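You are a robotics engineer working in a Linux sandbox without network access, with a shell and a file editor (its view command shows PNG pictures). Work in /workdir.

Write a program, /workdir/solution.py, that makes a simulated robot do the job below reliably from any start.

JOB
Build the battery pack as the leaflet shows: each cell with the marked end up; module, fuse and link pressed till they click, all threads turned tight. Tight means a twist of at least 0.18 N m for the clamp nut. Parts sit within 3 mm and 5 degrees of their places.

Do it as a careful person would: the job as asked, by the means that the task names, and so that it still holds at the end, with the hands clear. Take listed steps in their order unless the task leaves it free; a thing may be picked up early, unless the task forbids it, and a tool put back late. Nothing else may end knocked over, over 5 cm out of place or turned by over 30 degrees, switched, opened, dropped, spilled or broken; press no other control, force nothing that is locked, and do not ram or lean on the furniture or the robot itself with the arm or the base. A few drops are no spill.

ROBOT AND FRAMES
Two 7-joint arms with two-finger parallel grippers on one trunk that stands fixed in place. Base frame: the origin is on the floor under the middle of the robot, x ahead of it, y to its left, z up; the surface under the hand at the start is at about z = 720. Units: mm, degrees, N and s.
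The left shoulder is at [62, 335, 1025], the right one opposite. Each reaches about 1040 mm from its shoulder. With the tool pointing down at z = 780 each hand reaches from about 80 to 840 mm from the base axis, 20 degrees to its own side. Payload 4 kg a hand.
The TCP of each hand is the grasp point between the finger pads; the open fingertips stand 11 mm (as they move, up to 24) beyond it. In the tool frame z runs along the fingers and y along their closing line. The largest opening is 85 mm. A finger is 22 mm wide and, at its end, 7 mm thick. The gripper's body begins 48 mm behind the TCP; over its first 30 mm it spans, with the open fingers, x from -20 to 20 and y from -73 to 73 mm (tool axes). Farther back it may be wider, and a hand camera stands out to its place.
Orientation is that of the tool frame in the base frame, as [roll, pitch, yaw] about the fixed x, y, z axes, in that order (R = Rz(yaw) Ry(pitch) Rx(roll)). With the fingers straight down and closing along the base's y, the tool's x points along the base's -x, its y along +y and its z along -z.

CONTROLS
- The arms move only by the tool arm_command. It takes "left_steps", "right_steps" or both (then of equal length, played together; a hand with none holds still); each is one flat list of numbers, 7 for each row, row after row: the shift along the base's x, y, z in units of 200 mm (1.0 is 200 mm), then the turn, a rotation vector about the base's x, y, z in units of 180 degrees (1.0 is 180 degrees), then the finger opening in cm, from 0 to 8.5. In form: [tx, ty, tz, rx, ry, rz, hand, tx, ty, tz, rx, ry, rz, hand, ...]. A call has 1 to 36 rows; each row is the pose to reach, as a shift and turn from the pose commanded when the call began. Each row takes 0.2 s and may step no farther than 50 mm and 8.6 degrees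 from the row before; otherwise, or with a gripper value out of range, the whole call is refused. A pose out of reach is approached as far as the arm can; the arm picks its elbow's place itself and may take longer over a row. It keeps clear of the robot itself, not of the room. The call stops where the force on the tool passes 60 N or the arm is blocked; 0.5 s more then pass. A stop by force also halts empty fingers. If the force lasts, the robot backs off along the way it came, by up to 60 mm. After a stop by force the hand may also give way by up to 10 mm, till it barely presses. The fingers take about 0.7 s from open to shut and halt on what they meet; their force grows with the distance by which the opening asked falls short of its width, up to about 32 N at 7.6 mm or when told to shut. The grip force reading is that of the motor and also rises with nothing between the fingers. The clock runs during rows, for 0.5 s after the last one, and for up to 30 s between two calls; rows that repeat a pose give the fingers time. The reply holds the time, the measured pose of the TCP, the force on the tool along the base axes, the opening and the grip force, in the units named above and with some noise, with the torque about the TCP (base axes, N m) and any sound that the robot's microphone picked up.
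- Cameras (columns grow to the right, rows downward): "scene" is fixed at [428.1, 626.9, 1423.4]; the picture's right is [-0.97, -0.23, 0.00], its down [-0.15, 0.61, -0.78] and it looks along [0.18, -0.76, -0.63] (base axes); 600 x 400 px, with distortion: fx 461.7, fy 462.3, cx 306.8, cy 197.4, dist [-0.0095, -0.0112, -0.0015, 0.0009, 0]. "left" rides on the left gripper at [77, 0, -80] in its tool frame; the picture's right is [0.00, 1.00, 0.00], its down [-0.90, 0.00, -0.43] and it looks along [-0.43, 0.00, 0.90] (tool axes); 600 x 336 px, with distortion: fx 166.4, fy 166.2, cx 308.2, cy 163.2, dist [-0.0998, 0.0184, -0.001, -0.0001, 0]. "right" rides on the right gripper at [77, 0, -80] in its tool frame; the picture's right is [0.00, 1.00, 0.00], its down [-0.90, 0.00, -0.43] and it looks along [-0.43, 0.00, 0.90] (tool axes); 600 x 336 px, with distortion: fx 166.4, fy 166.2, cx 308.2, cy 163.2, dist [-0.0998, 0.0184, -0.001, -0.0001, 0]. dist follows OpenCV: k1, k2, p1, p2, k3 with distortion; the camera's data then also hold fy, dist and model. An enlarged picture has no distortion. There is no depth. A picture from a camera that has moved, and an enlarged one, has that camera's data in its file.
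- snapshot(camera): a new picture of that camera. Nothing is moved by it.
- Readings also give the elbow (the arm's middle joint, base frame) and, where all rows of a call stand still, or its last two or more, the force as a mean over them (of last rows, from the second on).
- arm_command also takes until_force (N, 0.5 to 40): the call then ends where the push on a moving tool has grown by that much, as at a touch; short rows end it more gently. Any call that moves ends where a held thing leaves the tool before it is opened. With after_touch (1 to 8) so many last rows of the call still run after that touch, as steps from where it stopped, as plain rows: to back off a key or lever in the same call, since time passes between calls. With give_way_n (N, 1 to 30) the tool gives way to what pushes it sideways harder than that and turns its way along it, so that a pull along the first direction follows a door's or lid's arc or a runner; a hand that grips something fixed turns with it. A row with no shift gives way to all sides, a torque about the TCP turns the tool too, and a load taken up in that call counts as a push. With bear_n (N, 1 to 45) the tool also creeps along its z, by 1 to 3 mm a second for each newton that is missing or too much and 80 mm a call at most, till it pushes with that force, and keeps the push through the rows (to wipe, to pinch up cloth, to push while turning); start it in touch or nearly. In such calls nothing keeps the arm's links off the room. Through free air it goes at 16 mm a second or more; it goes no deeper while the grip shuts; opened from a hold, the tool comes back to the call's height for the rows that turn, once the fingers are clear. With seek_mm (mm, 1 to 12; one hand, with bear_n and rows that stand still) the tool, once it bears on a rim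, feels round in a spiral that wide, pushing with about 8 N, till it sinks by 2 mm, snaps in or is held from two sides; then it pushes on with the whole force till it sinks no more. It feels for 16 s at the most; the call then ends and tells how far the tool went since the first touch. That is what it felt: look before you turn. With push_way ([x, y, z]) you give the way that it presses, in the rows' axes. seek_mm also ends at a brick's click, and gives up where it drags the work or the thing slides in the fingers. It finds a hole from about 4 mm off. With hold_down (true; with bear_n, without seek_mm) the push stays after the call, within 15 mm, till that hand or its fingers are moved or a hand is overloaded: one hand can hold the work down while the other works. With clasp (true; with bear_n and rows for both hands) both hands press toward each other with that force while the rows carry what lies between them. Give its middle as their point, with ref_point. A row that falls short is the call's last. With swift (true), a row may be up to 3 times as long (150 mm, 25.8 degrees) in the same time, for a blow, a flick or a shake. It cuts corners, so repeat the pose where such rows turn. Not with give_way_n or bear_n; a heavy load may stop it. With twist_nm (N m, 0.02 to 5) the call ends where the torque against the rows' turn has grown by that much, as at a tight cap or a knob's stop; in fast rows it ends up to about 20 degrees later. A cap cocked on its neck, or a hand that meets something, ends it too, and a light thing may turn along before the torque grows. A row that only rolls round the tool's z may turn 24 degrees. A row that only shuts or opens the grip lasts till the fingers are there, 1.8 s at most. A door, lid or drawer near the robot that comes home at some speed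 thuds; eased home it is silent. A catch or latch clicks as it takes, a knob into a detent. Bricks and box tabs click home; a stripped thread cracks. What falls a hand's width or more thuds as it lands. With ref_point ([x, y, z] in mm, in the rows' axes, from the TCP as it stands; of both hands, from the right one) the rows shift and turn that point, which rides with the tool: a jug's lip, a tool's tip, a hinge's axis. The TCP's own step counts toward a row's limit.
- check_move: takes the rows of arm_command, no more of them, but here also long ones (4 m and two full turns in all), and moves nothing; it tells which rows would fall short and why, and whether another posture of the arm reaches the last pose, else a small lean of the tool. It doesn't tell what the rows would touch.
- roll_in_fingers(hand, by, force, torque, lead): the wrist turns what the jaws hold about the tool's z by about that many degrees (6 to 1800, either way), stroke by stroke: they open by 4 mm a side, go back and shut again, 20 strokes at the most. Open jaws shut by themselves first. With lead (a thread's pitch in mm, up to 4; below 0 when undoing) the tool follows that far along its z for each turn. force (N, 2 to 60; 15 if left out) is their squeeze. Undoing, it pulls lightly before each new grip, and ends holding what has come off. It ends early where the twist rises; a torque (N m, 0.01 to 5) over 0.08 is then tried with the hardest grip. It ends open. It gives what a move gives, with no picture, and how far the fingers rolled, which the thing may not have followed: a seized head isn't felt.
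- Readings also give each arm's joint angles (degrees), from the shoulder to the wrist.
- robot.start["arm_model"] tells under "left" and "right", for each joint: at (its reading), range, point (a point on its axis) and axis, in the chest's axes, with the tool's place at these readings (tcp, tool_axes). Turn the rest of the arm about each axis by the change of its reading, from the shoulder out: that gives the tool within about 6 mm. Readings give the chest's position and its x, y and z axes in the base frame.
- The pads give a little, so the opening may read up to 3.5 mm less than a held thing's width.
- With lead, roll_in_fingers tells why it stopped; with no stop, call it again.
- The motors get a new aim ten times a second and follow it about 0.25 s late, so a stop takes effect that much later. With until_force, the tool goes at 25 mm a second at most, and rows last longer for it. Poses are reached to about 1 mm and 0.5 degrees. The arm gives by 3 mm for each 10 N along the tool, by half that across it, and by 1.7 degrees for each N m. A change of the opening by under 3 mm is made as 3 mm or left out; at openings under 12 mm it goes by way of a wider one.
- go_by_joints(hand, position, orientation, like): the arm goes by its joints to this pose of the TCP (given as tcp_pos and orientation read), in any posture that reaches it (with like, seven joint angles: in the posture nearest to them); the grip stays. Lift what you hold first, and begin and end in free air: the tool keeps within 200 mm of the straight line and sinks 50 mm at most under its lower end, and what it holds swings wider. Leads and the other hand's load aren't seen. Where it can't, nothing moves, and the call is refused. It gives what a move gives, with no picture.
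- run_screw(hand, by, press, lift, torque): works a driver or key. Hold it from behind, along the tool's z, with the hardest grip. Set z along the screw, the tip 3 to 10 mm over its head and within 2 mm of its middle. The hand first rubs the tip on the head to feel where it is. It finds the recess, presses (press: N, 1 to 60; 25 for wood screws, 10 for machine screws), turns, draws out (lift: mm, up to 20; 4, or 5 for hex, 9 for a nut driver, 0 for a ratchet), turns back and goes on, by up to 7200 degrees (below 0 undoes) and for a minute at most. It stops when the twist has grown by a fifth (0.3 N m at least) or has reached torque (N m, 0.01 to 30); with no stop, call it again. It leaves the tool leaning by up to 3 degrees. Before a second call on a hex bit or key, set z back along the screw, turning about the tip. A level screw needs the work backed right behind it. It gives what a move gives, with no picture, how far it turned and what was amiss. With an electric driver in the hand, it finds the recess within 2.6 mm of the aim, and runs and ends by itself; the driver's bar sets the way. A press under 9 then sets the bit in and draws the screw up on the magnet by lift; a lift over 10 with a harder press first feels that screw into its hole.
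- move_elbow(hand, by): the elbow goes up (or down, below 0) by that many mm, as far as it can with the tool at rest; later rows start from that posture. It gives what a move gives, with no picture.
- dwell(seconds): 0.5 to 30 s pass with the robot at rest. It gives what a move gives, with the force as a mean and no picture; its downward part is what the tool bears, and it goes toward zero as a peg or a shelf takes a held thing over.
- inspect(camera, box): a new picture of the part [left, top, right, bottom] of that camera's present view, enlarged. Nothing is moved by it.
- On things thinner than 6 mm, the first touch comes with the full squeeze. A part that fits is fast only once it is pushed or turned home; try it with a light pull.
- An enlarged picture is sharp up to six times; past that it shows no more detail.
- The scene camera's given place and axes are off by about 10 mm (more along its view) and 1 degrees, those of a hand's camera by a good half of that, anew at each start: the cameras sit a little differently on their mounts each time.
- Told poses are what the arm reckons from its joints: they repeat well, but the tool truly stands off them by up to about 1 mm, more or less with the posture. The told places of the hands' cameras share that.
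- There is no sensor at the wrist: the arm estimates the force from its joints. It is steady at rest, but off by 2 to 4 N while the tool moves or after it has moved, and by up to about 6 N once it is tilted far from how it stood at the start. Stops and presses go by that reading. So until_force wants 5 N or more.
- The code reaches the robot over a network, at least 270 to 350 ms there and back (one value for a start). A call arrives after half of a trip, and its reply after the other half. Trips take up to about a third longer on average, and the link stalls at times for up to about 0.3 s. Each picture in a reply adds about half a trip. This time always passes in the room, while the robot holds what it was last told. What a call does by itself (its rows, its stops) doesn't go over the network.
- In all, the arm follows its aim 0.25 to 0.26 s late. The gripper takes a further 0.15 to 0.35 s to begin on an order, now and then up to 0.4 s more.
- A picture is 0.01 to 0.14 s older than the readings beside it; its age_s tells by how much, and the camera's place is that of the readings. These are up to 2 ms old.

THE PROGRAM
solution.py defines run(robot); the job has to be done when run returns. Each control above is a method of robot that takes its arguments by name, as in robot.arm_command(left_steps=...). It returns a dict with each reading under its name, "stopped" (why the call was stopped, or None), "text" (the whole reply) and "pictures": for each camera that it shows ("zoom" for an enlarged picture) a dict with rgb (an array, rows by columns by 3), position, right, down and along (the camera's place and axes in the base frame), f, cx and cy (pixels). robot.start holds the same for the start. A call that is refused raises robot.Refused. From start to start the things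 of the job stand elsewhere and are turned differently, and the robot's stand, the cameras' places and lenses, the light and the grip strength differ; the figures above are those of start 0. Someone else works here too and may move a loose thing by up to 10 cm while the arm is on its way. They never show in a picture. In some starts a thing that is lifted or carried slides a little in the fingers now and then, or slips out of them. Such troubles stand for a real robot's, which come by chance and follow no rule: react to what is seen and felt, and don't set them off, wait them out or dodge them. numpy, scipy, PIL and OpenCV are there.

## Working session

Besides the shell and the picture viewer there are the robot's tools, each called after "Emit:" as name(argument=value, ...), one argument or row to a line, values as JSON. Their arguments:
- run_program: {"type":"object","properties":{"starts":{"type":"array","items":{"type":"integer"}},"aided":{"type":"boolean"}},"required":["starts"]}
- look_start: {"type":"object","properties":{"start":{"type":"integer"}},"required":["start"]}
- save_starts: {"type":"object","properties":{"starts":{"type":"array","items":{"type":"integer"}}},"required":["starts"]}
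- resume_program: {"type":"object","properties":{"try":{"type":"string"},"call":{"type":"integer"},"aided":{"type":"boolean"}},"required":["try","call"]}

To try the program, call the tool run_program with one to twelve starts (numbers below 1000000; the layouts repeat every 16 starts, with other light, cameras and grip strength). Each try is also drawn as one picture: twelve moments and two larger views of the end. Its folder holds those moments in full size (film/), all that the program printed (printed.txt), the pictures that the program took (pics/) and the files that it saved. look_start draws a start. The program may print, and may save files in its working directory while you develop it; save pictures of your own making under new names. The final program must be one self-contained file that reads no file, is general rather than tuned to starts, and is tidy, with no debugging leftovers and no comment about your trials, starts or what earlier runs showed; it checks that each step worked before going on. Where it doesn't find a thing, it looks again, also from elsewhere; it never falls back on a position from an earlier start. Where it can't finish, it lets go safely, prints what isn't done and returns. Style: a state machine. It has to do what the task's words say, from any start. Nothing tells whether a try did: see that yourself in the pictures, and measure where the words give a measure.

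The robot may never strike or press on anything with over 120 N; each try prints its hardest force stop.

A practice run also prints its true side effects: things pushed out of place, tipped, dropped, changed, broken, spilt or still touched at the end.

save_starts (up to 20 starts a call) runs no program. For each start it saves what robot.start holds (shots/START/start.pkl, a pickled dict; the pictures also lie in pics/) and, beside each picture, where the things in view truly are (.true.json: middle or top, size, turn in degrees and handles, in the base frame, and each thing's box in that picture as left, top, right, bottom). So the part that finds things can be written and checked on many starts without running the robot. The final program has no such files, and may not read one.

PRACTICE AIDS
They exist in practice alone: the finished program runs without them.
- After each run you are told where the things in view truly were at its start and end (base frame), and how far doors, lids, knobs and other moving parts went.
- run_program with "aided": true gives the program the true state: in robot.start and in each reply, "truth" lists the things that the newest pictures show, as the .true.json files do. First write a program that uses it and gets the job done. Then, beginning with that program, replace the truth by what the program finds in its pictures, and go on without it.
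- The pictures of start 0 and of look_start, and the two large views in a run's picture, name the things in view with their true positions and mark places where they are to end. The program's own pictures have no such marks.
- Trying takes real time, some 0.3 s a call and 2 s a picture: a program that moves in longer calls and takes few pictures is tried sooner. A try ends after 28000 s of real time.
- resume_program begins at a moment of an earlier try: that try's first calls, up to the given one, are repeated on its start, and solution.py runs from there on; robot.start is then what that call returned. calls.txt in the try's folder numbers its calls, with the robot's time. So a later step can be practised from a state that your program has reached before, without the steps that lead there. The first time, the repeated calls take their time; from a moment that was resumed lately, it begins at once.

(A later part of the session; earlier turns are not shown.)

```bash
cd /workdir; cat src/d_hand.py src/e_plan.py
```

```text
# ---------------------------------------------------------------- one arm with its gripper and camera

UPPER_ARM, FOREARM, WRIST_TO_TCP = 420.8, 314.4, 309.5
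LONGEST_REACH = 727.0
ELBOW_SWINGS = np.arange(0.0, 61.0, 10.0)
ROW_SHIFT, ROW_TURN, MOST_ROWS = 45.0, 8.0, 36
# A hand that pushes down gives like a spring, upward and away from its shoulder.
STIFFNESS, SLANT = 1.6, 0.45


def swing_and_twist(pose):
    """The tool's tilt from straight down as a rotation vector, and its turn about its own axis."""
    tilt = unit(np.cross(-UP, pose[:3, 2])) * angle(-UP, pose[:3, 2])
    upright = stepped(pose, np.r_[0, 0, 0, -tilt])
    return tilt, heading(upright) + 180


class Hand:
    def __init__(self, robot, name):
        self.robot, self.name = robot, name
        self.side = 1 if name == "left" else -1
        self.shoulder = np.array([62.0, 335.0 * self.side, 1025.0])
        self.reply = robot.start
        self.aim = self.told_pose       # the pose last commanded
        self.opening = min(self.width, 85.0)
        self.camera = Camera(robot.start["pictures"][name], self.aim)
        self.calibrated = False
        self.clicked = False
        self.shunned = []               # tool poses at which something went wrong

    def call(self, control, **arguments):
        reply = getattr(self.robot, control)(**arguments)
        self.clicked |= bool(re.search("heard:.*(click|snap)", reply["text"]))
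        return reply

    def reading(self, key):
        return self.reply[f"{self.name}_{key}"]

    @property
    def told_pose(self):
        return frame(*self.reading("tcp_pos"), *self.reading("orientation"))

    @property
    def pose(self):
        return shifted(self.told_pose, UP * self.camera.rise)

    @property
    def width(self):
        return self.reading("width")

    # -- what the arm can reach

    def wrist_joints(self, poses):
        """Reach, and joints 5 to 7 for each swing of the elbow, at each of these tool poses."""
        along, closing = poses[:, None, :3, 2], poses[:, None, :3, 1]
        arm = poses[:, None, :3, 3] - WRIST_TO_TCP * along - self.shoulder
        reach = norm(arm, axis=-1, keepdims=True)
        way, length = arm / reach, np.clip(reach, 150, UPPER_ARM + FOREARM - 1)
        outward = self.side * unit(np.cross(UP, way))
        swings = np.radians(ELBOW_SWINGS)[:, None]
        aside = np.cos(swings) * self.side * np.cross(way, outward) + np.sin(swings) * outward
        ahead = (length ** 2 + UPPER_ARM ** 2 - FOREARM ** 2) / (2 * length)
        elbow = ahead * way + np.sqrt(UPPER_ARM ** 2 - ahead ** 2) * aside
        forearm = unit(length * way - elbow)
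        hinge = unit(np.cross(forearm, along))
        return (reach[:, 0, 0], angle_about(forearm, unit(np.cross(elbow, forearm)), hinge),
                angle(forearm, along), self.side * angle_about(along, hinge, -closing))

    def strain(self, poses, unwound=False):
        """How awkward each pose is for the arm: 0 is easy, 1 is near a limit, over 4 out of reach."""
        reach, fifth, sixth, seventh = self.wrist_joints(np.asarray(poses))
        if unwound:
            seventh = np.unwrap(seventh, period=360, axis=0)
            seventh += 360 * np.round((self.reading("joint angles")[6] - seventh[0]) / 360)
        wrist = (excess(np.abs(fifth), 80, 40) + excess(-sixth, -40, 12) + excess(sixth, 100, 7)
                 + excess(np.abs(seventh), 140, 15) + (ELBOW_SWINGS / 80) ** 2)
        stretch = excess(reach, 560, 250) + excess(reach, 690, 30) + excess(reach, 722, 3) + excess(-reach, -330, 35)
        return wrist.min(axis=1) + stretch + excess(-self.side * np.asarray(poses)[:, 1, 3], 90, 130)

    def misgivings(self, poses):
        """A penalty for each pose that is like one at which something went wrong."""
        return sum(0.8 * ((norm(poses[:, :3, 3] - bad[:3, 3], axis=1) < 10) & (dot(poses[:, :3, 0], bad[:3, 0]) > 0.94))
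                   for bad in self.shunned)

    def within_reach(self, pose, most=LONGEST_REACH - 10):
        """The pose, drawn toward the shoulder at its height as far as the reach demands."""
        arm = pose[:3, 3] - WRIST_TO_TCP * pose[:3, 2] - self.shoulder
        over = norm(arm[:2]) - np.sqrt(max(most ** 2 - arm[2] ** 2, 1))
        return shifted(pose, -max(over, 0) * unit(arm * [1, 1, 0]))

    def can_follow(self, poses):
        every = int(np.ceil(len(poses) / MOST_ROWS))
        return "fall short" not in self.call("check_move", **self.rows(poses[::-every][::-1]))["text"]

    # -- moving

    def rows(self, poses):
        rows, last = [], np.zeros(3)
        for pose in poses:
            shift, turn = np.split(step_between(self.aim, pose), 2)
            last = min(turn, turn - 360 * unit(turn), key=lambda turn: norm(turn - last))
            rows += [*shift / 200, *last / 180, self.opening / 10]
        return {f"{self.name}_steps": [float(value) for value in rows]}

    def follow(self, poses, **options):
        """Plays the poses as rows. Returns why the arm stopped, or None."""
        for first in range(0, len(poses), MOST_ROWS):
            part = poses[first:first + MOST_ROWS]
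            self.reply = self.call("arm_command", **self.rows(part), **options)
            stopped = self.reply["stopped"]
            if stopped:
                way = unit((part[-1] - self.aim)[:3, 3])
                reached = shifted(self.aim, way * dot(way, (self.pose - self.aim)[:3, 3]))
                self.aim = reached if "row's line" in stopped else self.pose
                return stopped
            self.aim = part[-1]
        return None

    def use(self, control, **arguments):
        self.reply = self.call(control, hand=self.name, **arguments)
        self.aim = self.pose

    @staticmethod
    def line(start, goal, shift=ROW_SHIFT):
        step = step_between(start, goal)
        count = max(1, int(np.ceil(max(norm(step[:3]) / shift, norm(step[3:]) / ROW_TURN))))
        return [stepped(start, step * (row + 1) / count) for row in range(count)]

    def play(self, poses):
        """Follows poses through free air, where the readings also tell what has truly been commanded."""
        stopped = self.follow(poses)
        if stopped:
            raise Setback(f"the {self.name} arm was held up: {stopped}")
        error = step_between(self.aim, self.pose)
        self.aim = stepped(self.aim, error * (1 if norm(error) > 2.5 else 0.35))

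    def move(self, goal, shift=ROW_SHIFT):
        """A straight move through free air."""
        self.play(self.line(self.aim, goal, shift))

    def lift(self, height):
        self.move(self.within_reach(shifted(self.aim, UP * height), LONGEST_REACH), 8)

    def feel(self, goal, force=8, shift=4.5):
        """A slow straight move that ends at a touch. Tells whether there was one."""
        return bool(self.follow(self.line(self.aim, goal, shift), until_force=force))

    def bear(self, force, seconds, slant=SLANT, sway=(), **options):
        """Pushes down with this force, first through the poses of the sway. The slant keeps the push upright."""
        way = -UP - slant * unit((self.aim[:3, 3] - self.shoulder) * [1, 1, 0])
        poses = [*sway, *[self.aim] * round(seconds * 5)]
        if not self.follow(poses, bear_n=force, push_way=unit(way).tolist(), **options):
            sprung = self.reading("force")[2] / (STIFFNESS * (1 - SLANT * slant))
            self.aim = shifted(self.aim, way * (self.aim[2, 3] - self.pose[2, 3] + sprung))

    def rock(self, foot, size):
        """Tilts a held part to and fro about its foot under a light push, which walks it in where it jams."""
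        tilts = [np.r_[0, 0, 0, way * min(1.5, 60 / span) * axis]
                 for axis, span in zip(foot[:3, :2].T, size[1::-1]) for way in (1, 1, -1, -1) * 2]
        self.bear(8, 0.6, slant=0, sway=[stepped(foot, tilt) @ inv(foot) @ self.aim for tilt in tilts])

    def ease(self):
        """Takes the push off and leaves the tool where it stands."""
        self.follow(self.line(self.aim, self.pose, 5))

    def press(self, forces):
        """Pushes with one force after the other till there is a click."""
        for force in forces:
            if not self.clicked:
                self.bear(force, 3)
        self.ease()

    def set_opening(self, opening):
        self.opening = float(np.clip(opening, 0, 85))
        self.follow([self.aim])

    def routes(self, goal, floor, load):
        """Paths to the goal on which gripper and load cross above the floor, the easiest first."""
        points = np.vstack([box_corners(gripper_boxes(max(self.opening, self.width))), load])
        tilt, twist = swing_and_twist(self.aim)
        last_tilt, last_twist = swing_and_twist(goal)
        turn = (last_twist - twist + 180) % 360 - 180
        step, found = goal[:3, 3] - self.aim[:3, 3], []
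        for turn in (turn, turn - np.copysign(360, turn)):
            count = int(np.ceil(max(norm(step) / 40, np.hypot(turn, norm(last_tilt - tilt)) / 7.5, 1)))
            path = [self.aim]
            for share in np.linspace(0, 1, count + 1):
                pose = pointing(self.aim[:3, 3] + share * step, twist + share * turn)
                pose = stepped(pose, np.r_[0, 0, 0, tilt + share * (last_tilt - tilt)])
                pose = shifted(pose, UP * max(floor - apply(pose, points)[:, 2].min(), 0))
                path += self.line(path[-1], self.within_reach(pose, LONGEST_REACH), 30 if share == 0 else ROW_SHIFT)
            path += self.line(path[-1], goal, 20)
            found.append((self.strain(path, unwound=True).max() + count / 30, path[1:]))
        return [path for _, path in sorted(found, key=lambda route: route[0])]

    def travel(self, goal, floor, load=NO_LOAD):
        """Goes up, across and down to the goal; by way of home if the arm's posture allows no other route."""
        path = next(filter(self.can_follow, self.routes(goal, floor, load)), None)
        if not path:
            self.back_off()
            self.go_home()
            path = next(filter(self.can_follow, self.routes(goal, floor, load)), None)
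        if not path:
            self.shunned.append(goal)
            raise Setback(f"the {self.name} arm has no way to {goal[:3, 3].round()}")
        self.play(path + [goal] * 2)

    def back_off(self):
        """Goes up and toward the robot, well clear of the bench."""
        x, _, z = self.aim[:3, 3]
        self.move(self.within_reach(shifted(self.aim, UP * max(900 - z, 0))), 20)
        self.move(self.within_reach(shifted(self.aim, (min(520 - x, 0), 0, max(1000 - self.aim[2, 3], 0)))))

    def go_home(self):
        self.use("go_by_joints", position=[480, 330 * self.side, 1040], orientation=[180, 0, 180 + 40 * self.side],
                 like=[-15, 30, -20, 80, 10, 75, 120])

    # -- looking

    def viewpoint(self, target, yaw, lean, height, aside=10.0):
        """Tool pose at this height from which the target lies that many degrees off the camera's axis."""
        pose = pointing((0, 0, height), yaw, lean)
        eye = pose @ self.camera.on_tool
        sight = (eye @ frame(roll=aside))[:3, 2]
        spot = eye[:3, 3] + sight * (target[2] - eye[2, 3]) / sight[2]
        return self.within_reach(shifted(pose, target - spot))

    def look(self, points=None):
        """An enlarged picture that takes in these points, or all that the fingers leave free."""
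        box = [100, 0, 500, 225] if points is None else self.camera.box_round(self.pose, points)
        picture = self.call("inspect", camera=self.name, box=[float(edge) for edge in box])["pictures"]["zoom"]
        return View(picture, self.camera, self.width)



# ---------------------------------------------------------------- where the parts go and how they can be held

PUSH_FITS = (MODULE, FUSE, LINK)


@dataclass(eq=False)
class Seat:
    name: str
    kind: Kind
    pose: np.ndarray        # in the cradle's frame
    rim: float              # the part first meets the pack this far above its seat
    mouth: float            # and has found its way in below this height
    side: int = 0           # of the hand that has to fill it, if it matters
    filled: bool = False
    fast: bool = False      # whether its part has been pressed home or turned tight
    run_down: float = 0.0   # how far its nut has been screwed on
    felt_home: int = 0      # how often a press found it at its depth but brought no click

    @property
    def done(self):
        return self.filled and (self.fast or self.kind in (CELL, CLAMP, STRIP))


def leaflet():
    """The seats in the leaflet's order; those of the nuts are where their threads begin."""
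    cells = [Seat(f"cell {8 - slot} ({'plus' if slot % 2 else 'minus'} up)", CELL,
                  frame(ROW_X, SLOT_Y[slot], 32.3, pitch=0 if slot % 2 else 180), 24, 18)
             for slot in (7, 5, 3, 1, 6, 4, 2, 0)]
    return cells + [Seat("clamp", CLAMP, frame(ROW_X, 0, 68.2), 13.3, 3),
                    Seat("contact strip", STRIP, frame(ROW_X, 0, 70.3), 10.3, 3),
                    Seat("right nut", NUT, frame(ROW_X, POSTS[0], 85.7), 3.2, 2.3, side=-1),
                    Seat("left nut", NUT, frame(ROW_X, POSTS[1], 85.7), 3.2, 2.3, side=1),
                    Seat("guard module", MODULE, frame(-25, 60, 9.5), 7.2, 5),
                    Seat("fuse", FUSE, frame(-25, -12, 22), 11.2, 8),
                    Seat("link", LINK, frame(-25, -75, 22.2), 10, 6)]


@dataclass(eq=False)
class Grip:
    tool: np.ndarray        # in the part's frame
    width: float
    cost: float
    lean: float


def grips(width, lowest, depth, yaws, leans, cost=0.0, side=np.eye(4)):
    """Grips from above whose pads reach down to the lowest point and overlap the part by the depth."""
    pad = grid(spaced(-11, 11, 1), [0], tip_length(width) - spaced(0, 37, 1))
    found = []
    for yaw, lean in itertools.product(yaws, leans):
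        points = apply(pointing((0, 0, 0), yaw, lean), pad)
        floor = points[:, 2].min()
        middle = points[points[:, 2] < floor + depth].mean(axis=0)
        tool = pointing(np.subtract(lowest, [middle[0], middle[1], floor]), yaw, lean)
        found.append(Grip(side @ tool, width, cost + (lean / 60) ** 2, lean))
    return found


SPOT = Kind("spot to press on", [], period=0)
LEANS = (0, -15, 15, -30, 30, -45, 45)
LYING = frame(pitch=-90)
GRIPS = {
    CELL: [grip for end in (frame(), frame(pitch=180)) for grip in (
        grips(18.4, (0, 0, 8.5), 24, [0], LEANS, side=end) + grips(18.4, (0, 0, 16.5), 16, [0], LEANS, 0.8, end)
        + grips(18.4, (19, 0, -6.5), 16, [0, 180], [0], 2, end @ LYING))],
    CLAMP: [grip for y in (0, -25, 25, -50, 50, -75, 75) for grip in grips(26.5, (0, y, -10.5), 10.5, [90], LEANS, (y / 55) ** 2)],
    STRIP: grips(15, (0, 0, 2), 10, [0], LEANS) + grips(20, (0, 0, 2), 10, [90], LEANS, 0.3),
    NUT: grips(25, (0, 0, -6), 11, [0], LEANS),
    MODULE: [grip for x in (0, -4, 4, -8, 8) for grip in grips(24, (x, -6, 2.5), 6.5, [0, 180], LEANS, (x / 4.5) ** 2)]
    + grips(17, (0, -6, 2.5), 6.5, [90, 270], LEANS, 0.3) + grips(46, (0, 0, -6.5), 6.5, [0, 180], LEANS, 3),
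    FUSE: grips(29, (1.5, 0, -2.6), 7, [0, 180], (0, -20, 20, -35, 35, -45, 45, -55, 55, -62, 62), side=LYING),
    LINK: grips(22, (1.5, 0, -4), 10, [0, 180], (0, -20, 20, -35, 35, -45, 45, -55, 55, -62, 62), side=LYING),
    CRADLE: grips(36, (-25, -12, 2.5), 10, [0], (0, 15, 30, 45)),
    SPOT: grips(0, (0, 0, 0), 1, [0], (0, -15, 15, -30, 30)),
}

TOO_COSTLY = 7.0
PICK_STROKE, RELEASE_STROKE = 9.0, 6.0
HOVER = 60.0


@dataclass
class Hold:
    """A hand holding a part that stands at a pose."""
    hand: Hand
    grip: Grip
    pose: np.ndarray
    cost: float

    @property
    def tool(self):
        return self.pose @ self.grip.tool


@dataclass
class Move:
    """A part's way from where it lies to a seat, or else to a free spot on the mat."""
    part: Part
    pick: Hold
    place: Hold
    cost: float
    seat: Seat = None
    within: np.ndarray = None   # the part's pose in that seat, in the cradle's frame
    meeting: tuple = None       # the holds of the giving and the taking hand in a handover
    retreat: bool = False       # whether it only empties the hand after a setback


def cheapest(options):
    return min((option for option in options if option), key=lambda option: option.cost, default=None)


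class Planner:
    """Chooses hands and grips for one kind of part among the given obstacles."""

    def __init__(self, hands, kind, obstacles):
        self.hands, self.kind, self.obstacles = hands, kind, obstacles
        self.tree = cKDTree(obstacles[:, :2])

    def crowding(self, tool, width, stroke):
        """A penalty for the little room that the gripper has here and on its way down."""
        boxes = gripper_boxes(width + stroke, stroke)
        corners = apply(tool, box_corners(boxes))
        if corners[:, 2].min() < TABLE + 1:
            return np.inf
        near = self.obstacles[np.all((self.obstacles > corners.min(axis=0) - 6) & (self.obstacles < corners.max(axis=0) + 6), axis=1)]
        near, room = apply(inv(tool), near), 6.0
        for lift in (0, 12, 28, 55):
            points = near - lift * tool[2, :3]
            room = min(room, box_distance(boxes, points[np.all(np.abs(points - (25, 0, -140)) < (85, 82, 175), axis=1)]))
            if room < 0.8:
                return np.inf
        return excess(-room, -6, 3.3)

    def hold(self, hand, grip, poses, stroke, lift=HOVER):
        """The easiest of these poses at which the hand can have the part in this grip, or None."""
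        tools = poses @ grip.tool
        upward = tools.copy()
        upward[:, 2, 3] += lift
        costs = (np.maximum(hand.strain(tools), hand.strain(upward)) + hand.misgivings(tools)
                 + excess(angle(tools[:, :3, 2], -UP), 58, 4) + (tools[:, 2, 1] / 0.45) ** 2)
        best = Hold(hand, grip, None, TOO_COSTLY)
        for which in np.argsort(costs):
            if costs[which] < best.cost - 0.05:
                cost = costs[which] + self.crowding(tools[which], grip.width, stroke)
                best = min(best, Hold(hand, grip, poses[which], cost), key=lambda hold: hold.cost)
        return best if best.pose is not None else None

    def holds(self, pose, stroke, like=None, lift=HOVER):
        """The ways to hold the part at a pose, the easiest first; like limits them to some hands and grips."""
        pairs = [(hold.hand, hold.grip) for hold in like] if like is not None else itertools.product(self.hands, GRIPS[self.kind])
        found = [self.hold(hand, grip, pose @ self.kind.spins, stroke, lift) for hand, grip in pairs]
        return sorted(filter(None, found), key=lambda hold: hold.cost + hold.grip.cost)

    def places(self, pose, side):
        """The ways to hold the part in its seat; a nut has to be turned by the upright tool of its side."""
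        if self.kind is NUT:
            return [hold for hold in self.holds(pose, PICK_STROKE, lift=14) if hold.grip.lean == 0 and hold.hand.side == side]
        return self.holds(pose, RELEASE_STROKE)

    @staticmethod
    def direct(part, picks, places):
        return cheapest(Move(part, pick, place, pick.cost + place.cost + pick.grip.cost) for pick in picks for place in places
                        if pick.hand is place.hand and pick.grip is place.grip)

    def handed_over(self, part, picks, places):
        """One hand picks a cell up and the other takes it by the free end."""
        pairs = [Move(part, pick, place, 3 + pick.cost + pick.grip.cost + place.cost + place.grip.cost)
                 for pick in picks for place in places
                 if pick.hand is not place.hand and pick.grip.tool[2, 3] * place.grip.tool[2, 3] < 0]
        for move in sorted(pairs, key=lambda move: move.cost)[:12]:
            move.meeting = meet(move.pick, move.place)
            if move.meeting:
                return move
        return None

    def free_poses(self, bench, pitch, height, most=10):
        """Poses on the mat with room all round, within easy reach."""
        spots = bench.area(15, -25, -70, -25, -25)
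        poses = [frame(*spot, TABLE + height, pitch=pitch, yaw=yaw) for spot in spots for yaw in (0, -25, 25)[:1 + 2 * self.kind.long]]
        spine = grid([0], spaced(-112, 112, 8) if self.kind.long else [0], [0])
        room = np.array([self.tree.query(apply(pose, spine)[:, :2])[0].min() for pose in poses])
        inside = np.array([np.all(np.abs(apply(inv(bench.pose) @ pose, spine)[:, :2]) < bench.half - 10) for pose in poses])
        merit = np.minimum(room, 55) - 0.05 * np.array([norm(pose[:2, 3] - (560, 0)) for pose in poses])
        chosen = []
        for which in np.argsort(-merit):
            if inside[which] and room[which] > 24 and all(norm(poses[which][:2, 3] - other[:2, 3]) > 50 for other in chosen):
                chosen.append(poses[which])
        yaws = [0] if self.kind.long or not self.kind.period else range(0, 360, 30)
        return [stepped(pose, [0, 0, 0, 0, 0, yaw]) for pose in chosen[:most] for yaw in yaws]

    def staged(self, part, picks, stages, places=None):
        """Puts the part down at that stage from which it gets to its seat most easily."""
        moves = []
        for stage in stages:
            onward = self.direct(part, self.holds(stage, PICK_STROKE, places[:6]), places) if places else None
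            move = (onward or not places) and self.direct(part, picks, self.holds(stage, PICK_STROKE, picks[:6]))
            if move:
                move.cost += 2 + (onward.cost if onward else 0)
                moves.append(move)
        return cheapest(moves)


def meet(pick, place):
    """Where in the air two hands can both hold a cell, or None."""
    giver_above = np.sign(pick.grip.tool[2, 3]) * pick.hand.side
    found = []
    for x, tilt, yaw in itertools.product((440, 500), (-30, -15, 0, 15, 30), (-20, 0, 20)):
        poses = frame(x, 0, 930, roll=tilt - 90 * giver_above, yaw=yaw) @ CELL.spins
        pair = []
        for hold in (pick, place):
            tools = poses @ hold.grip.tool
            lowest = (tools @ np.c_[box_corners(gripper_boxes(30)), np.ones(128)].T)[:, 2].min(axis=1)
            costs = hold.hand.strain(tools) + excess(-lowest, -860, 10) + excess(tools[:, 2, 2], -0.3, 0.4)
            pair.append(Hold(hold.hand, hold.grip, poses[np.argmin(costs)], costs.min()))
        found.append(pair)
    boxes, skin = gripper_boxes(20 + PICK_STROKE, PICK_STROKE), gripper_points(20 + PICK_STROKE)
    for giver, taker in sorted(found, key=lambda pair: pair[0].cost + pair[1].cost):
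        if giver.cost + taker.cost < 3 and box_distance(boxes, apply(inv(giver.tool) @ taker.tool, skin)) > 6:
            return giver, taker
    return None
```

```bash
cd /workdir; cat src/g_build.py | head -400
```

```text
# ---------------------------------------------------------------- the state machine

CRUISE = TABLE + 118          # gripper and load cross the bench above this height
MOST_SETBACKS, MOST_CHOICES = 14, 60    # without a seat being done
PITCH = 1.0

# Yaw, lean, aim in front of the label, and height of the poses from which a camera is calibrated.
LABEL_STATIONS = [(0, 10, 0, 880), (45, 25, 0, 890), (70, -10, 30, 880), (110, -35, 30, 880), (165, -25, 50, 880)]
# Position, yaw and lean of the left hand's poses for looking over the bench; the right hand mirrors them.
FRONT_STATIONS = [((600, 400, 910), 0, 0), ((600, 130, 910), 0, 0), ((650, 40, 890), 0, 10)]
BACK_STATIONS = [((620, 200, 910), 130, -15), ((640, 420, 910), 170, -15)]
OUTER_STATIONS = [((620, 570, 910), 120, -10), ((610, 560, 900), 20, 5)]


class Builder:
    """Each state is a method that returns the next state; a Setback leads to the state recover."""

    def __init__(self, robot):
        self.robot = robot
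        self.hands = [Hand(robot, "left"), Hand(robot, "right")]
        self.world = World(self.hands)
        self.move = self.hand = self.held = None      # the move under way, its hand, and the part's pose in that
        self.seat = self.subject = None               # the seat being worked on, and the part to be examined next
        self.examined = set()
        self.setbacks = self.choices = self.done = self.surveys = self.retries = 0

    def run(self):
        state = self.unfold
        while state:
            try:
                state = state()
            except (Setback, self.robot.Refused, ValueError, IndexError) as trouble:
                print(f"Setback in {state.__name__}: {trouble}")
                self.setbacks += 1
                state = self.recover if self.setbacks <= MOST_SETBACKS else None if state == self.finish else self.finish
        undone = [seat.name for seat in self.world.seats if not seat.done]
        print("Not done: " + ", ".join(undone) if undone else "The battery pack is built.")

    # -- looking

    def look_from(self, hand, stations):
        """Wide views from the stations, which lie a little elsewhere on each round."""
        views, wander = [], 25 * np.sin(self.surveys * np.array([2.0, 2.7, 0.0]))
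        for (x, y, z), yaw, lean in stations:
            hand.travel(pointing(wander + (x, y * hand.side, z), yaw * hand.side, lean), CRUISE)
            views.append(hand.look())
        return views

    def spot_cradle(self, hand, views):
        """Searches the views for the cradle, and goes to the likeliest places till it can read the label."""
        area = grid(spaced(480, 820, 4), spaced(-340, 340, 4))
        turns = [frame(yaw=yaw) for yaw in spaced(-45, 45, 5)]
        found = [entry for view in views for entry in search(CRADLE, [view], area, [(LABEL_HEIGHT, turns)], 2)]
        found += [(0.6, self.world.cradle.pose)] if self.world.cradle else []
        for _, pose in sorted(found, key=lambda entry: -entry[0])[:4]:
            hand.travel(hand.viewpoint(pose[:3, 3], 0, 10, 880), CRUISE)
            view = hand.look(apply(pose, LABEL_CORNERS * [2, 1.55, 1]))
            for sighting in (sight_label(view, pose @ frame(y=aside)) for aside in (0, -48, 48)):
                if unmistakable(sighting):
                    return Part(CRADLE, sighting[0])
        raise Setback("the cradle was not seen")

    def calibrate(self, hand, label_views, tip_views):
        """Finds where the hand's camera truly sits, and how much higher the arm stands than it reckons."""
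        camera, pose = hand.camera, self.world.cradle.pose
        for tips in [[]] + [tip_views] * 3:
            found = [(view, sight_label(view, pose)) for view in label_views]
            found = [(view, sighting[1]) for view, sighting in found if sighting]
            if len(found) < 3:
                raise Setback("the cradle's label could not be read")
            pose = fit_camera(camera, found, pose, tips)
            for view in label_views:
                view.refresh()
        rise = LABEL_HEIGHT - pose[2, 3]
        camera.rise += rise
        hand.aim, self.world.cradle.pose = shifted(hand.aim, UP * rise), shifted(pose, UP * rise)
        hand.calibrated = True

    def sight_cradle(self, hand, tool):
        """Measures the cradle's pose anew, from near this tool pose where the fingers leave the label in view."""
        near = self.world.cradle.pose.copy()
        near[2, 3] = LABEL_HEIGHT
        screens = [(np.eye(4), gripper_boxes(max(hand.opening, hand.width))[:11])]
        screens += [(self.held, bounds(self.move.part.kind.corners))] if self.holding else []
        steps = grid(spaced(-160, 40, 40), spaced(-120, 120, 40), [0], [0], [0], spaced(-80, 80, 40))
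        poses = np.array([hand.within_reach(stepped(tool, step)) for step in steps])
        marks = np.array([readable_marks(hand.camera, inv(near) @ pose, screens) for pose in poses])
        costs = excess(-marks, -7, 1.5) + hand.strain(poses) + norm(steps / ([120] * 5 + [25]), axis=1)
        for _ in range(2):
            vantage = poses[np.argmin(costs + hand.misgivings(poses))]
            hand.travel(vantage, CRUISE, self.load)
            view = hand.look(apply(near, LABEL_CORNERS))
            sighting = sight_label(view, near)
            if unmistakable(sighting) or sighting and norm(step_between(near, sighting[0])[[0, 1, 5]]) < 8:
                self.world.cradle.pose = fit_label(view, sighting[1], near)
                return
            costs += 5 * (norm(poses[:, :3, 3] - vantage[:3, 3], axis=1) < 50)
        raise Setback("the cradle is not where it was")

    def close_views(self, part):
        """Looks closely at a part from two sides."""
        hand = self.hands[bool(part.pose[1, 3] < 0)]
        self.call_up(hand, 85)
        around = part.pose[:3, 3] + grid(*[[-1, 1]] * 3) * ((130, 130, 10) if part.kind.long else (42, 42, 10))
        height, views = max(CRUISE + 30, part.pose[2, 3] + 80), []
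        for yaw, lean in ((0, 15), (150, -25)):
            hand.travel(hand.viewpoint(part.pose[:3, 3], yaw * hand.side, lean, height), CRUISE)
            views.append(hand.look(around))
        return views

    def confirm(self, part, views, guess, play, reach=2.0):
        """The pose of a loose part as these close views show it."""
        pose, score, share = fit_part(part.kind, views, guess, play, reach)
        if score + share < 0.55:
            self.world.ghosts.append(part)
            raise Setback(f"the {part.kind.name} is not where it was")
        return pose

    def check_hold(self):
        """Sees where the part sits in the fingers; it can slide and turn in the plane of the pads."""
        hand, kind = self.hand, self.move.part.kind
        if not self.holding:
            raise Setback(f"the {kind.name} has slipped out of the fingers")
        view = hand.look(apply(hand.pose @ self.held, kind.corners * ([2, 1.1, 2] if kind.long else 1.5)))
        fits = []
        for slide, turn, reach in ((0.5, 0.15, 2), (3.5, 0.5, 4), (3.5, 6, 4)):
            if all(share < 0.45 for _, share in fits):
                play = [slide, 0.1, slide, 0.05, turn, 0.05]
                fits.append(fit_outline(kind, [view], view.tool @ self.held, play, view.tool[:3, :3], reach))
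        self.held = inv(view.tool) @ next((pose for pose, share in fits if share >= 0.45), fits[0][0])

    # -- handling

    def other(self, hand):
        return self.hands[hand is self.hands[0]]

    def park(self, hand):
        goal = pointing((400, 520 * hand.side, 1020), 30 * hand.side)
        if norm(hand.aim[:3, 3] - goal[:3, 3]) > 10:
            hand.travel(goal, CRUISE)

    def call_up(self, hand, opening):
        """Parks the other hand and sets this one's opening for its next move."""
        self.park(self.other(hand))
        hand.opening = opening

    @property
    def holding(self):
        return self.held is not None and self.hand.width > 6

    @property
    def load(self):
        """The held part's corners in the tool frame."""
        return apply(self.held, self.move.part.kind.corners) if self.holding else NO_LOAD

    @property
    def goal(self):
        """The tool pose at which the held part is in its seat."""
        return self.world.cradle.pose @ self.move.within @ inv(self.held)

    @property
    def height(self):
        """How far the held part is above its seat."""
        return self.hand.pose[2, 3] - self.goal[2, 3]

    def above(self, tool):
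        """The pose over this one at which gripper and load clear all that is on the bench."""
        points = np.vstack([box_corners(gripper_boxes(self.hand.width)), self.load])
        return shifted(tool, UP * max(CRUISE - 6 - apply(tool, points)[:, 2].min(), 0))

    def reach_for(self, hand, tool, what, slack=1.5):
        """Lowers the open fingers round something, ready to stop at a touch."""
        if hand.feel(tool) and hand.pose[2, 3] > tool[2, 3] + slack:
            hand.shunned.append(tool)
            raise Setback(f"the fingers met something beside the {what}")

    def grasp(self, hand, grip, pose):
        """Shuts the fingers on the part that stands at this pose; they open again if it is not there."""
        off = step_between(np.eye(4), inv(pose @ grip.tool) @ hand.pose) * [1, 0, 1, 0, 1, 0]
        opening = hand.opening
        hand.set_opening(0)
        width = hand.width
        if not -4.5 < width - grip.width < 3:
            hand.set_opening(opening)
            hand.shunned.append(hand.aim)
            raise Setback(f"the fingers shut to {width:.0f} mm, not to {grip.width:.0f} mm")
        self.hand, self.held = hand, inv(grip.tool @ stepped(np.eye(4), off))

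    def let_go(self, stroke):
        hand, self.held = self.hand, None
        hand.set_opening(self.move.place.grip.width + stroke)
        hand.lift(HOVER)

    def settle(self):
        """Pushes the held part down lightly, rocking it unless it is nearly at the bottom."""
        kind, pose = self.move.part.kind, self.hand.pose @ self.held
        if self.height > 2:
            self.hand.rock(shifted(pose, UP * (apply(pose, kind.corners)[:, 2].min() - pose[2, 3])), kind.size)
        else:
            self.hand.bear(9, 0.6, slant=0)

    def set_fingertips(self, hold, margin=0.0):
        """Sets a hand's shut fingertips on a spot, which may be higher than supposed by the margin."""
        hand = hold.hand
        hand.opening = 0
        hand.travel(shifted(hold.tool, UP * HOVER), CRUISE)
        hand.move(shifted(hold.tool, UP * (margin + 15)), 15)
        hand.feel(shifted(hold.tool, -UP * 4), shift=2.5)
        if not -4 < hand.pose[2, 3] - hold.tool[2, 3] < margin + 4:
            hand.shunned.append(hold.tool)
            raise Setback("the fingertips did not come down where they should")

    def roll(self, hand, seat, degrees, torque):
        """Turns a nut down till the torque is reached. Returns how far the fingers rolled, and whether it was."""
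        rolled = 0.0
        while degrees - rolled > 90:
            hand.use("roll_in_fingers", by=degrees - rolled, force=20, torque=torque, lead=PITCH)
            stroke = abs(hand.reply["fingers rolled"])
            rolled += stroke
            seat.run_down += PITCH * stroke / 360
            if hand.reply["stopped"] or stroke < 5:
                return rolled, "torque asked for" in hand.reply["text"]
        return rolled, False

    # -- states

    def unfold(self):
        for hand in sorted(self.hands, key=lambda hand: hand.side * hand.aim[1, 3]):
            hand.go_home()
        return self.survey

    def survey(self):
        """Looks over the bench with both hands, and calibrates their cameras on the first round."""
        world, views, thorough = self.world, [], self.surveys > 0
        for hand in self.hands:
            self.call_up(hand, 85)
            views += self.look_from(hand, FRONT_STATIONS)
            if not hand.calibrated:
                balance_colours(hand.camera, views[-3:])
            if hand is self.hands[0]:
                world.cradle = self.spot_cradle(hand, views[-2:])
            labels, tips = [], []
            for yaw, lean, ahead, height in LABEL_STATIONS[::2 if hand.calibrated else 1]:
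                target = apply(world.cradle.pose, (-ahead, 0, 0))
                hand.travel(hand.viewpoint(target, yaw * hand.side, lean, height), CRUISE)
                views.append(hand.look())
                if not hand.calibrated:
                    labels.append(hand.look(apply(world.cradle.pose, LABEL_CORNERS * [2, 1.1, 1])))
                    tips.append(hand.look(apply(hand.pose, ROUND_FINGERTIPS)))
            if labels:
                self.calibrate(hand, labels, tips)
            views += self.look_from(hand, BACK_STATIONS + OUTER_STATIONS * thorough)
        for view in views:
            view.refresh()
        world.take_stock(views, thorough)
        self.examined.clear()
        self.surveys += 1
        return self.choose

    def choose(self):
        world = self.world
        done = sum(seat.filled + seat.done for seat in world.seats)
        if done > self.done:
            self.done, self.setbacks, self.choices = done, 0, 0
        self.choices += 1
        seat = next((seat for seat in world.seats if not seat.done), None)
        if not seat or self.choices > MOST_CHOICES:
            return self.finish
        if seat.kind is NUT:
            seat = next((nut for nut in world.seats if nut.kind is NUT and not nut.filled), seat)
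        self.seat = seat
        if seat.filled:
            return self.tighten if seat.kind is NUT else self.press_home
        if all(part.kind is not seat.kind for part in world.loose):
            return self.check_seat
        unseen = [part for part in world.loose if part not in self.examined and part.kind is not CELL]
        self.subject = next((part for part in unseen if part.kind is seat.kind), None)
        if not self.subject and seat.kind is NUT and world.posts_too_far():
            self.subject = next(iter(unseen), None)
        if not self.subject:
            self.move, self.retries = seat.kind is NUT and world.cradle_move() or world.next_move(seat), 0
            self.subject = next((part for part in unseen if part is self.move.part), None)
        if self.subject:
            return self.examine
        return self.draw_cradle if self.move.part is world.cradle else self.fetch

    def examine(self):
        part = self.subject
        views = self.close_views(part)
        for view in views:
            self.world.bench.carve(view)
        part.pose = settled(part.kind, self.confirm(part, views, part.pose, resting_play(part.kind, part.pose), 4))
        self.examined.add(part)
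        return self.choose

    def fetch(self):
        """Hovers over the part, measures its place once more, and picks it up."""
        pick, part = self.move.pick, self.move.part
        hand = pick.hand
        self.call_up(hand, pick.grip.width + PICK_STROKE)
        hand.travel(shifted(pick.tool, UP * HOVER), CRUISE)
        view = hand.look(np.vstack([part.points + shift for shift in grid([-14, 14], [-14, 14], [0])]))
        part.pose = self.confirm(part, [view], pick.pose, level_play(part.kind, pick.pose, 4, 6))
        step = step_between(pick.pose, part.pose)
        if norm(step[:3]) > 5 or norm(step[3:]) > 10:
            return self.choose
        tool = part.pose @ pick.grip.tool
        hand.move(shifted(tool, UP * 45))
        self.reach_for(hand, tool, part.kind.name)
        self.grasp(hand, pick.grip, part.pose)
        hand.move(shifted(hand.aim, UP * HOVER), 10)
        return self.hand_over if self.move.meeting else self.insert if self.move.seat else self.set_down

    def hand_over(self):
        giving, taking = self.move.meeting
        giver, taker = giving.hand, taking.hand
        giver.travel(giving.pose @ inv(self.held), CRUISE, self.load)
        self.check_hold()
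        cell = giver.pose @ self.held @ inv(giving.pose) @ taking.pose
        away = cell[:3, 2] * np.sign(taking.grip.tool[2, 3])
        taker.opening = taking.grip.width + 20
        taker.travel(shifted(cell @ taking.grip.tool, away * 110), CRUISE)
        try:
            taker.move(shifted(cell @ taking.grip.tool, away * 45))
            view = taker.look(apply(cell, CELL.corners * [3, 3, 1.3]))
            cell, share = fit_outline(CELL, [view], cell, [1, 1, 1, 0.3, 0.3, 0.05], cell[:3, :3])
            if share < 0.15:
                raise Setback("the cell is not in the giving hand")
            taker.move(shifted(cell @ taking.grip.tool, away * 35))
            if taker.feel(cell @ taking.grip.tool):
                raise Setback("the taking hand met something")
            self.grasp(taker, taking.grip, cell)
            giver.set_opening(giving.grip.width + 20)
        finally:
            idle = self.other(self.hand)
            idle.move(shifted(idle.aim, away * (110 if idle is taker else -110)), 20)
            self.park(idle)
        return self.insert

    def set_down(self):
        hand, move = self.hand, self.move
        hand.travel(self.above(move.place.tool), CRUISE, self.load)
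        self.check_hold()
        tool = move.place.pose @ inv(self.held)
        hand.move(shifted(tool, UP * 40), 20)
        hand.feel(shifted(tool, -UP * 1.5), force=6)
        if hand.pose[2, 3] > tool[2, 3] + 5 and self.retries < 5:
            hand.shunned.append(move.place.tool)
            raise Setback(f"the {move.part.kind.name} came down on something")
        move.part.pose = move.place.pose
        self.let_go(PICK_STROKE)
        return self.recover if move.retreat else self.choose

    def draw_cradle(self):
        """Takes the cradle by its fuse socket and draws it over the mat."""
        move, cradle = self.move, self.world.cradle
        hand, grip = move.pick.hand, move.pick.grip
        self.call_up(hand, grip.width + PICK_STROKE)
        self.sight_cradle(hand, shifted(move.pick.tool, UP * 130))
        tool = cradle.pose @ grip.tool
        hand.travel(shifted(tool, UP * 90), CRUISE)
        hand.move(shifted(tool, UP * 45), 20)
        self.reach_for(hand, tool, "socket", 2)
        self.grasp(hand, grip, cradle.pose)
        stuck = hand.feel(shifted(hand.aim, (move.place.pose - cradle.pose)[:3, 3] * [1, 1, 0]), force=20)
        cradle.pose = hand.pose @ self.held
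        self.let_go(PICK_STROKE)
        self.sight_cradle(hand, shifted(hand.aim, UP * 70))
        if stuck:
            raise Setback("the cradle ran into something")
        return self.choose

    def insert(self):
        """Measures cradle and held part from just beside the seat, and lowers the part till it touches."""
        hand, cradle, seat = self.hand, self.world.cradle, self.move.seat
        self.sight_cradle(hand, self.above(self.goal))
        self.check_hold()
        tool, grip = self.goal, self.move.place.grip
        slid = norm(step_between(self.held, inv(grip.tool))) > 4
        if slid and not self.world.has_room(self.move.part, tool, grip.width):
            self.retries += 2
            raise Setback(f"the {seat.name} has slid too far in the fingers")
        hand.travel(hand.within_reach(self.above(tool), LONGEST_REACH), CRUISE - 8, self.load)
        hand.move(shifted(tool, UP * max(seat.rim + 12, min(self.height, 55))), 20)
        hand.clicked = False
        if not hand.feel(shifted(tool, UP * (seat.rim + 2.5))):
            hand.feel(shifted(tool, -UP * 2), force=8, shift=1.5)
        if not self.holding or self.height > seat.rim + 4:
            raise Setback(f"the {seat.name} met something over its seat")
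        return self.work_in

    def work_in(self):
        """Rocks the part under a light push, and feels round for the way in if that is not enough."""
        hand, cradle, seat = self.hand, self.world.cradle, self.move.seat
        mouth = max(seat.mouth, self.height - (seat.rim - seat.mouth) - 0.7)
        self.settle()
        if self.height > mouth and not hand.clicked:
            hand.bear(9, 0.4, slant=0, seek_mm=2.5 if seat.kind in PUSH_FITS else 4)
```

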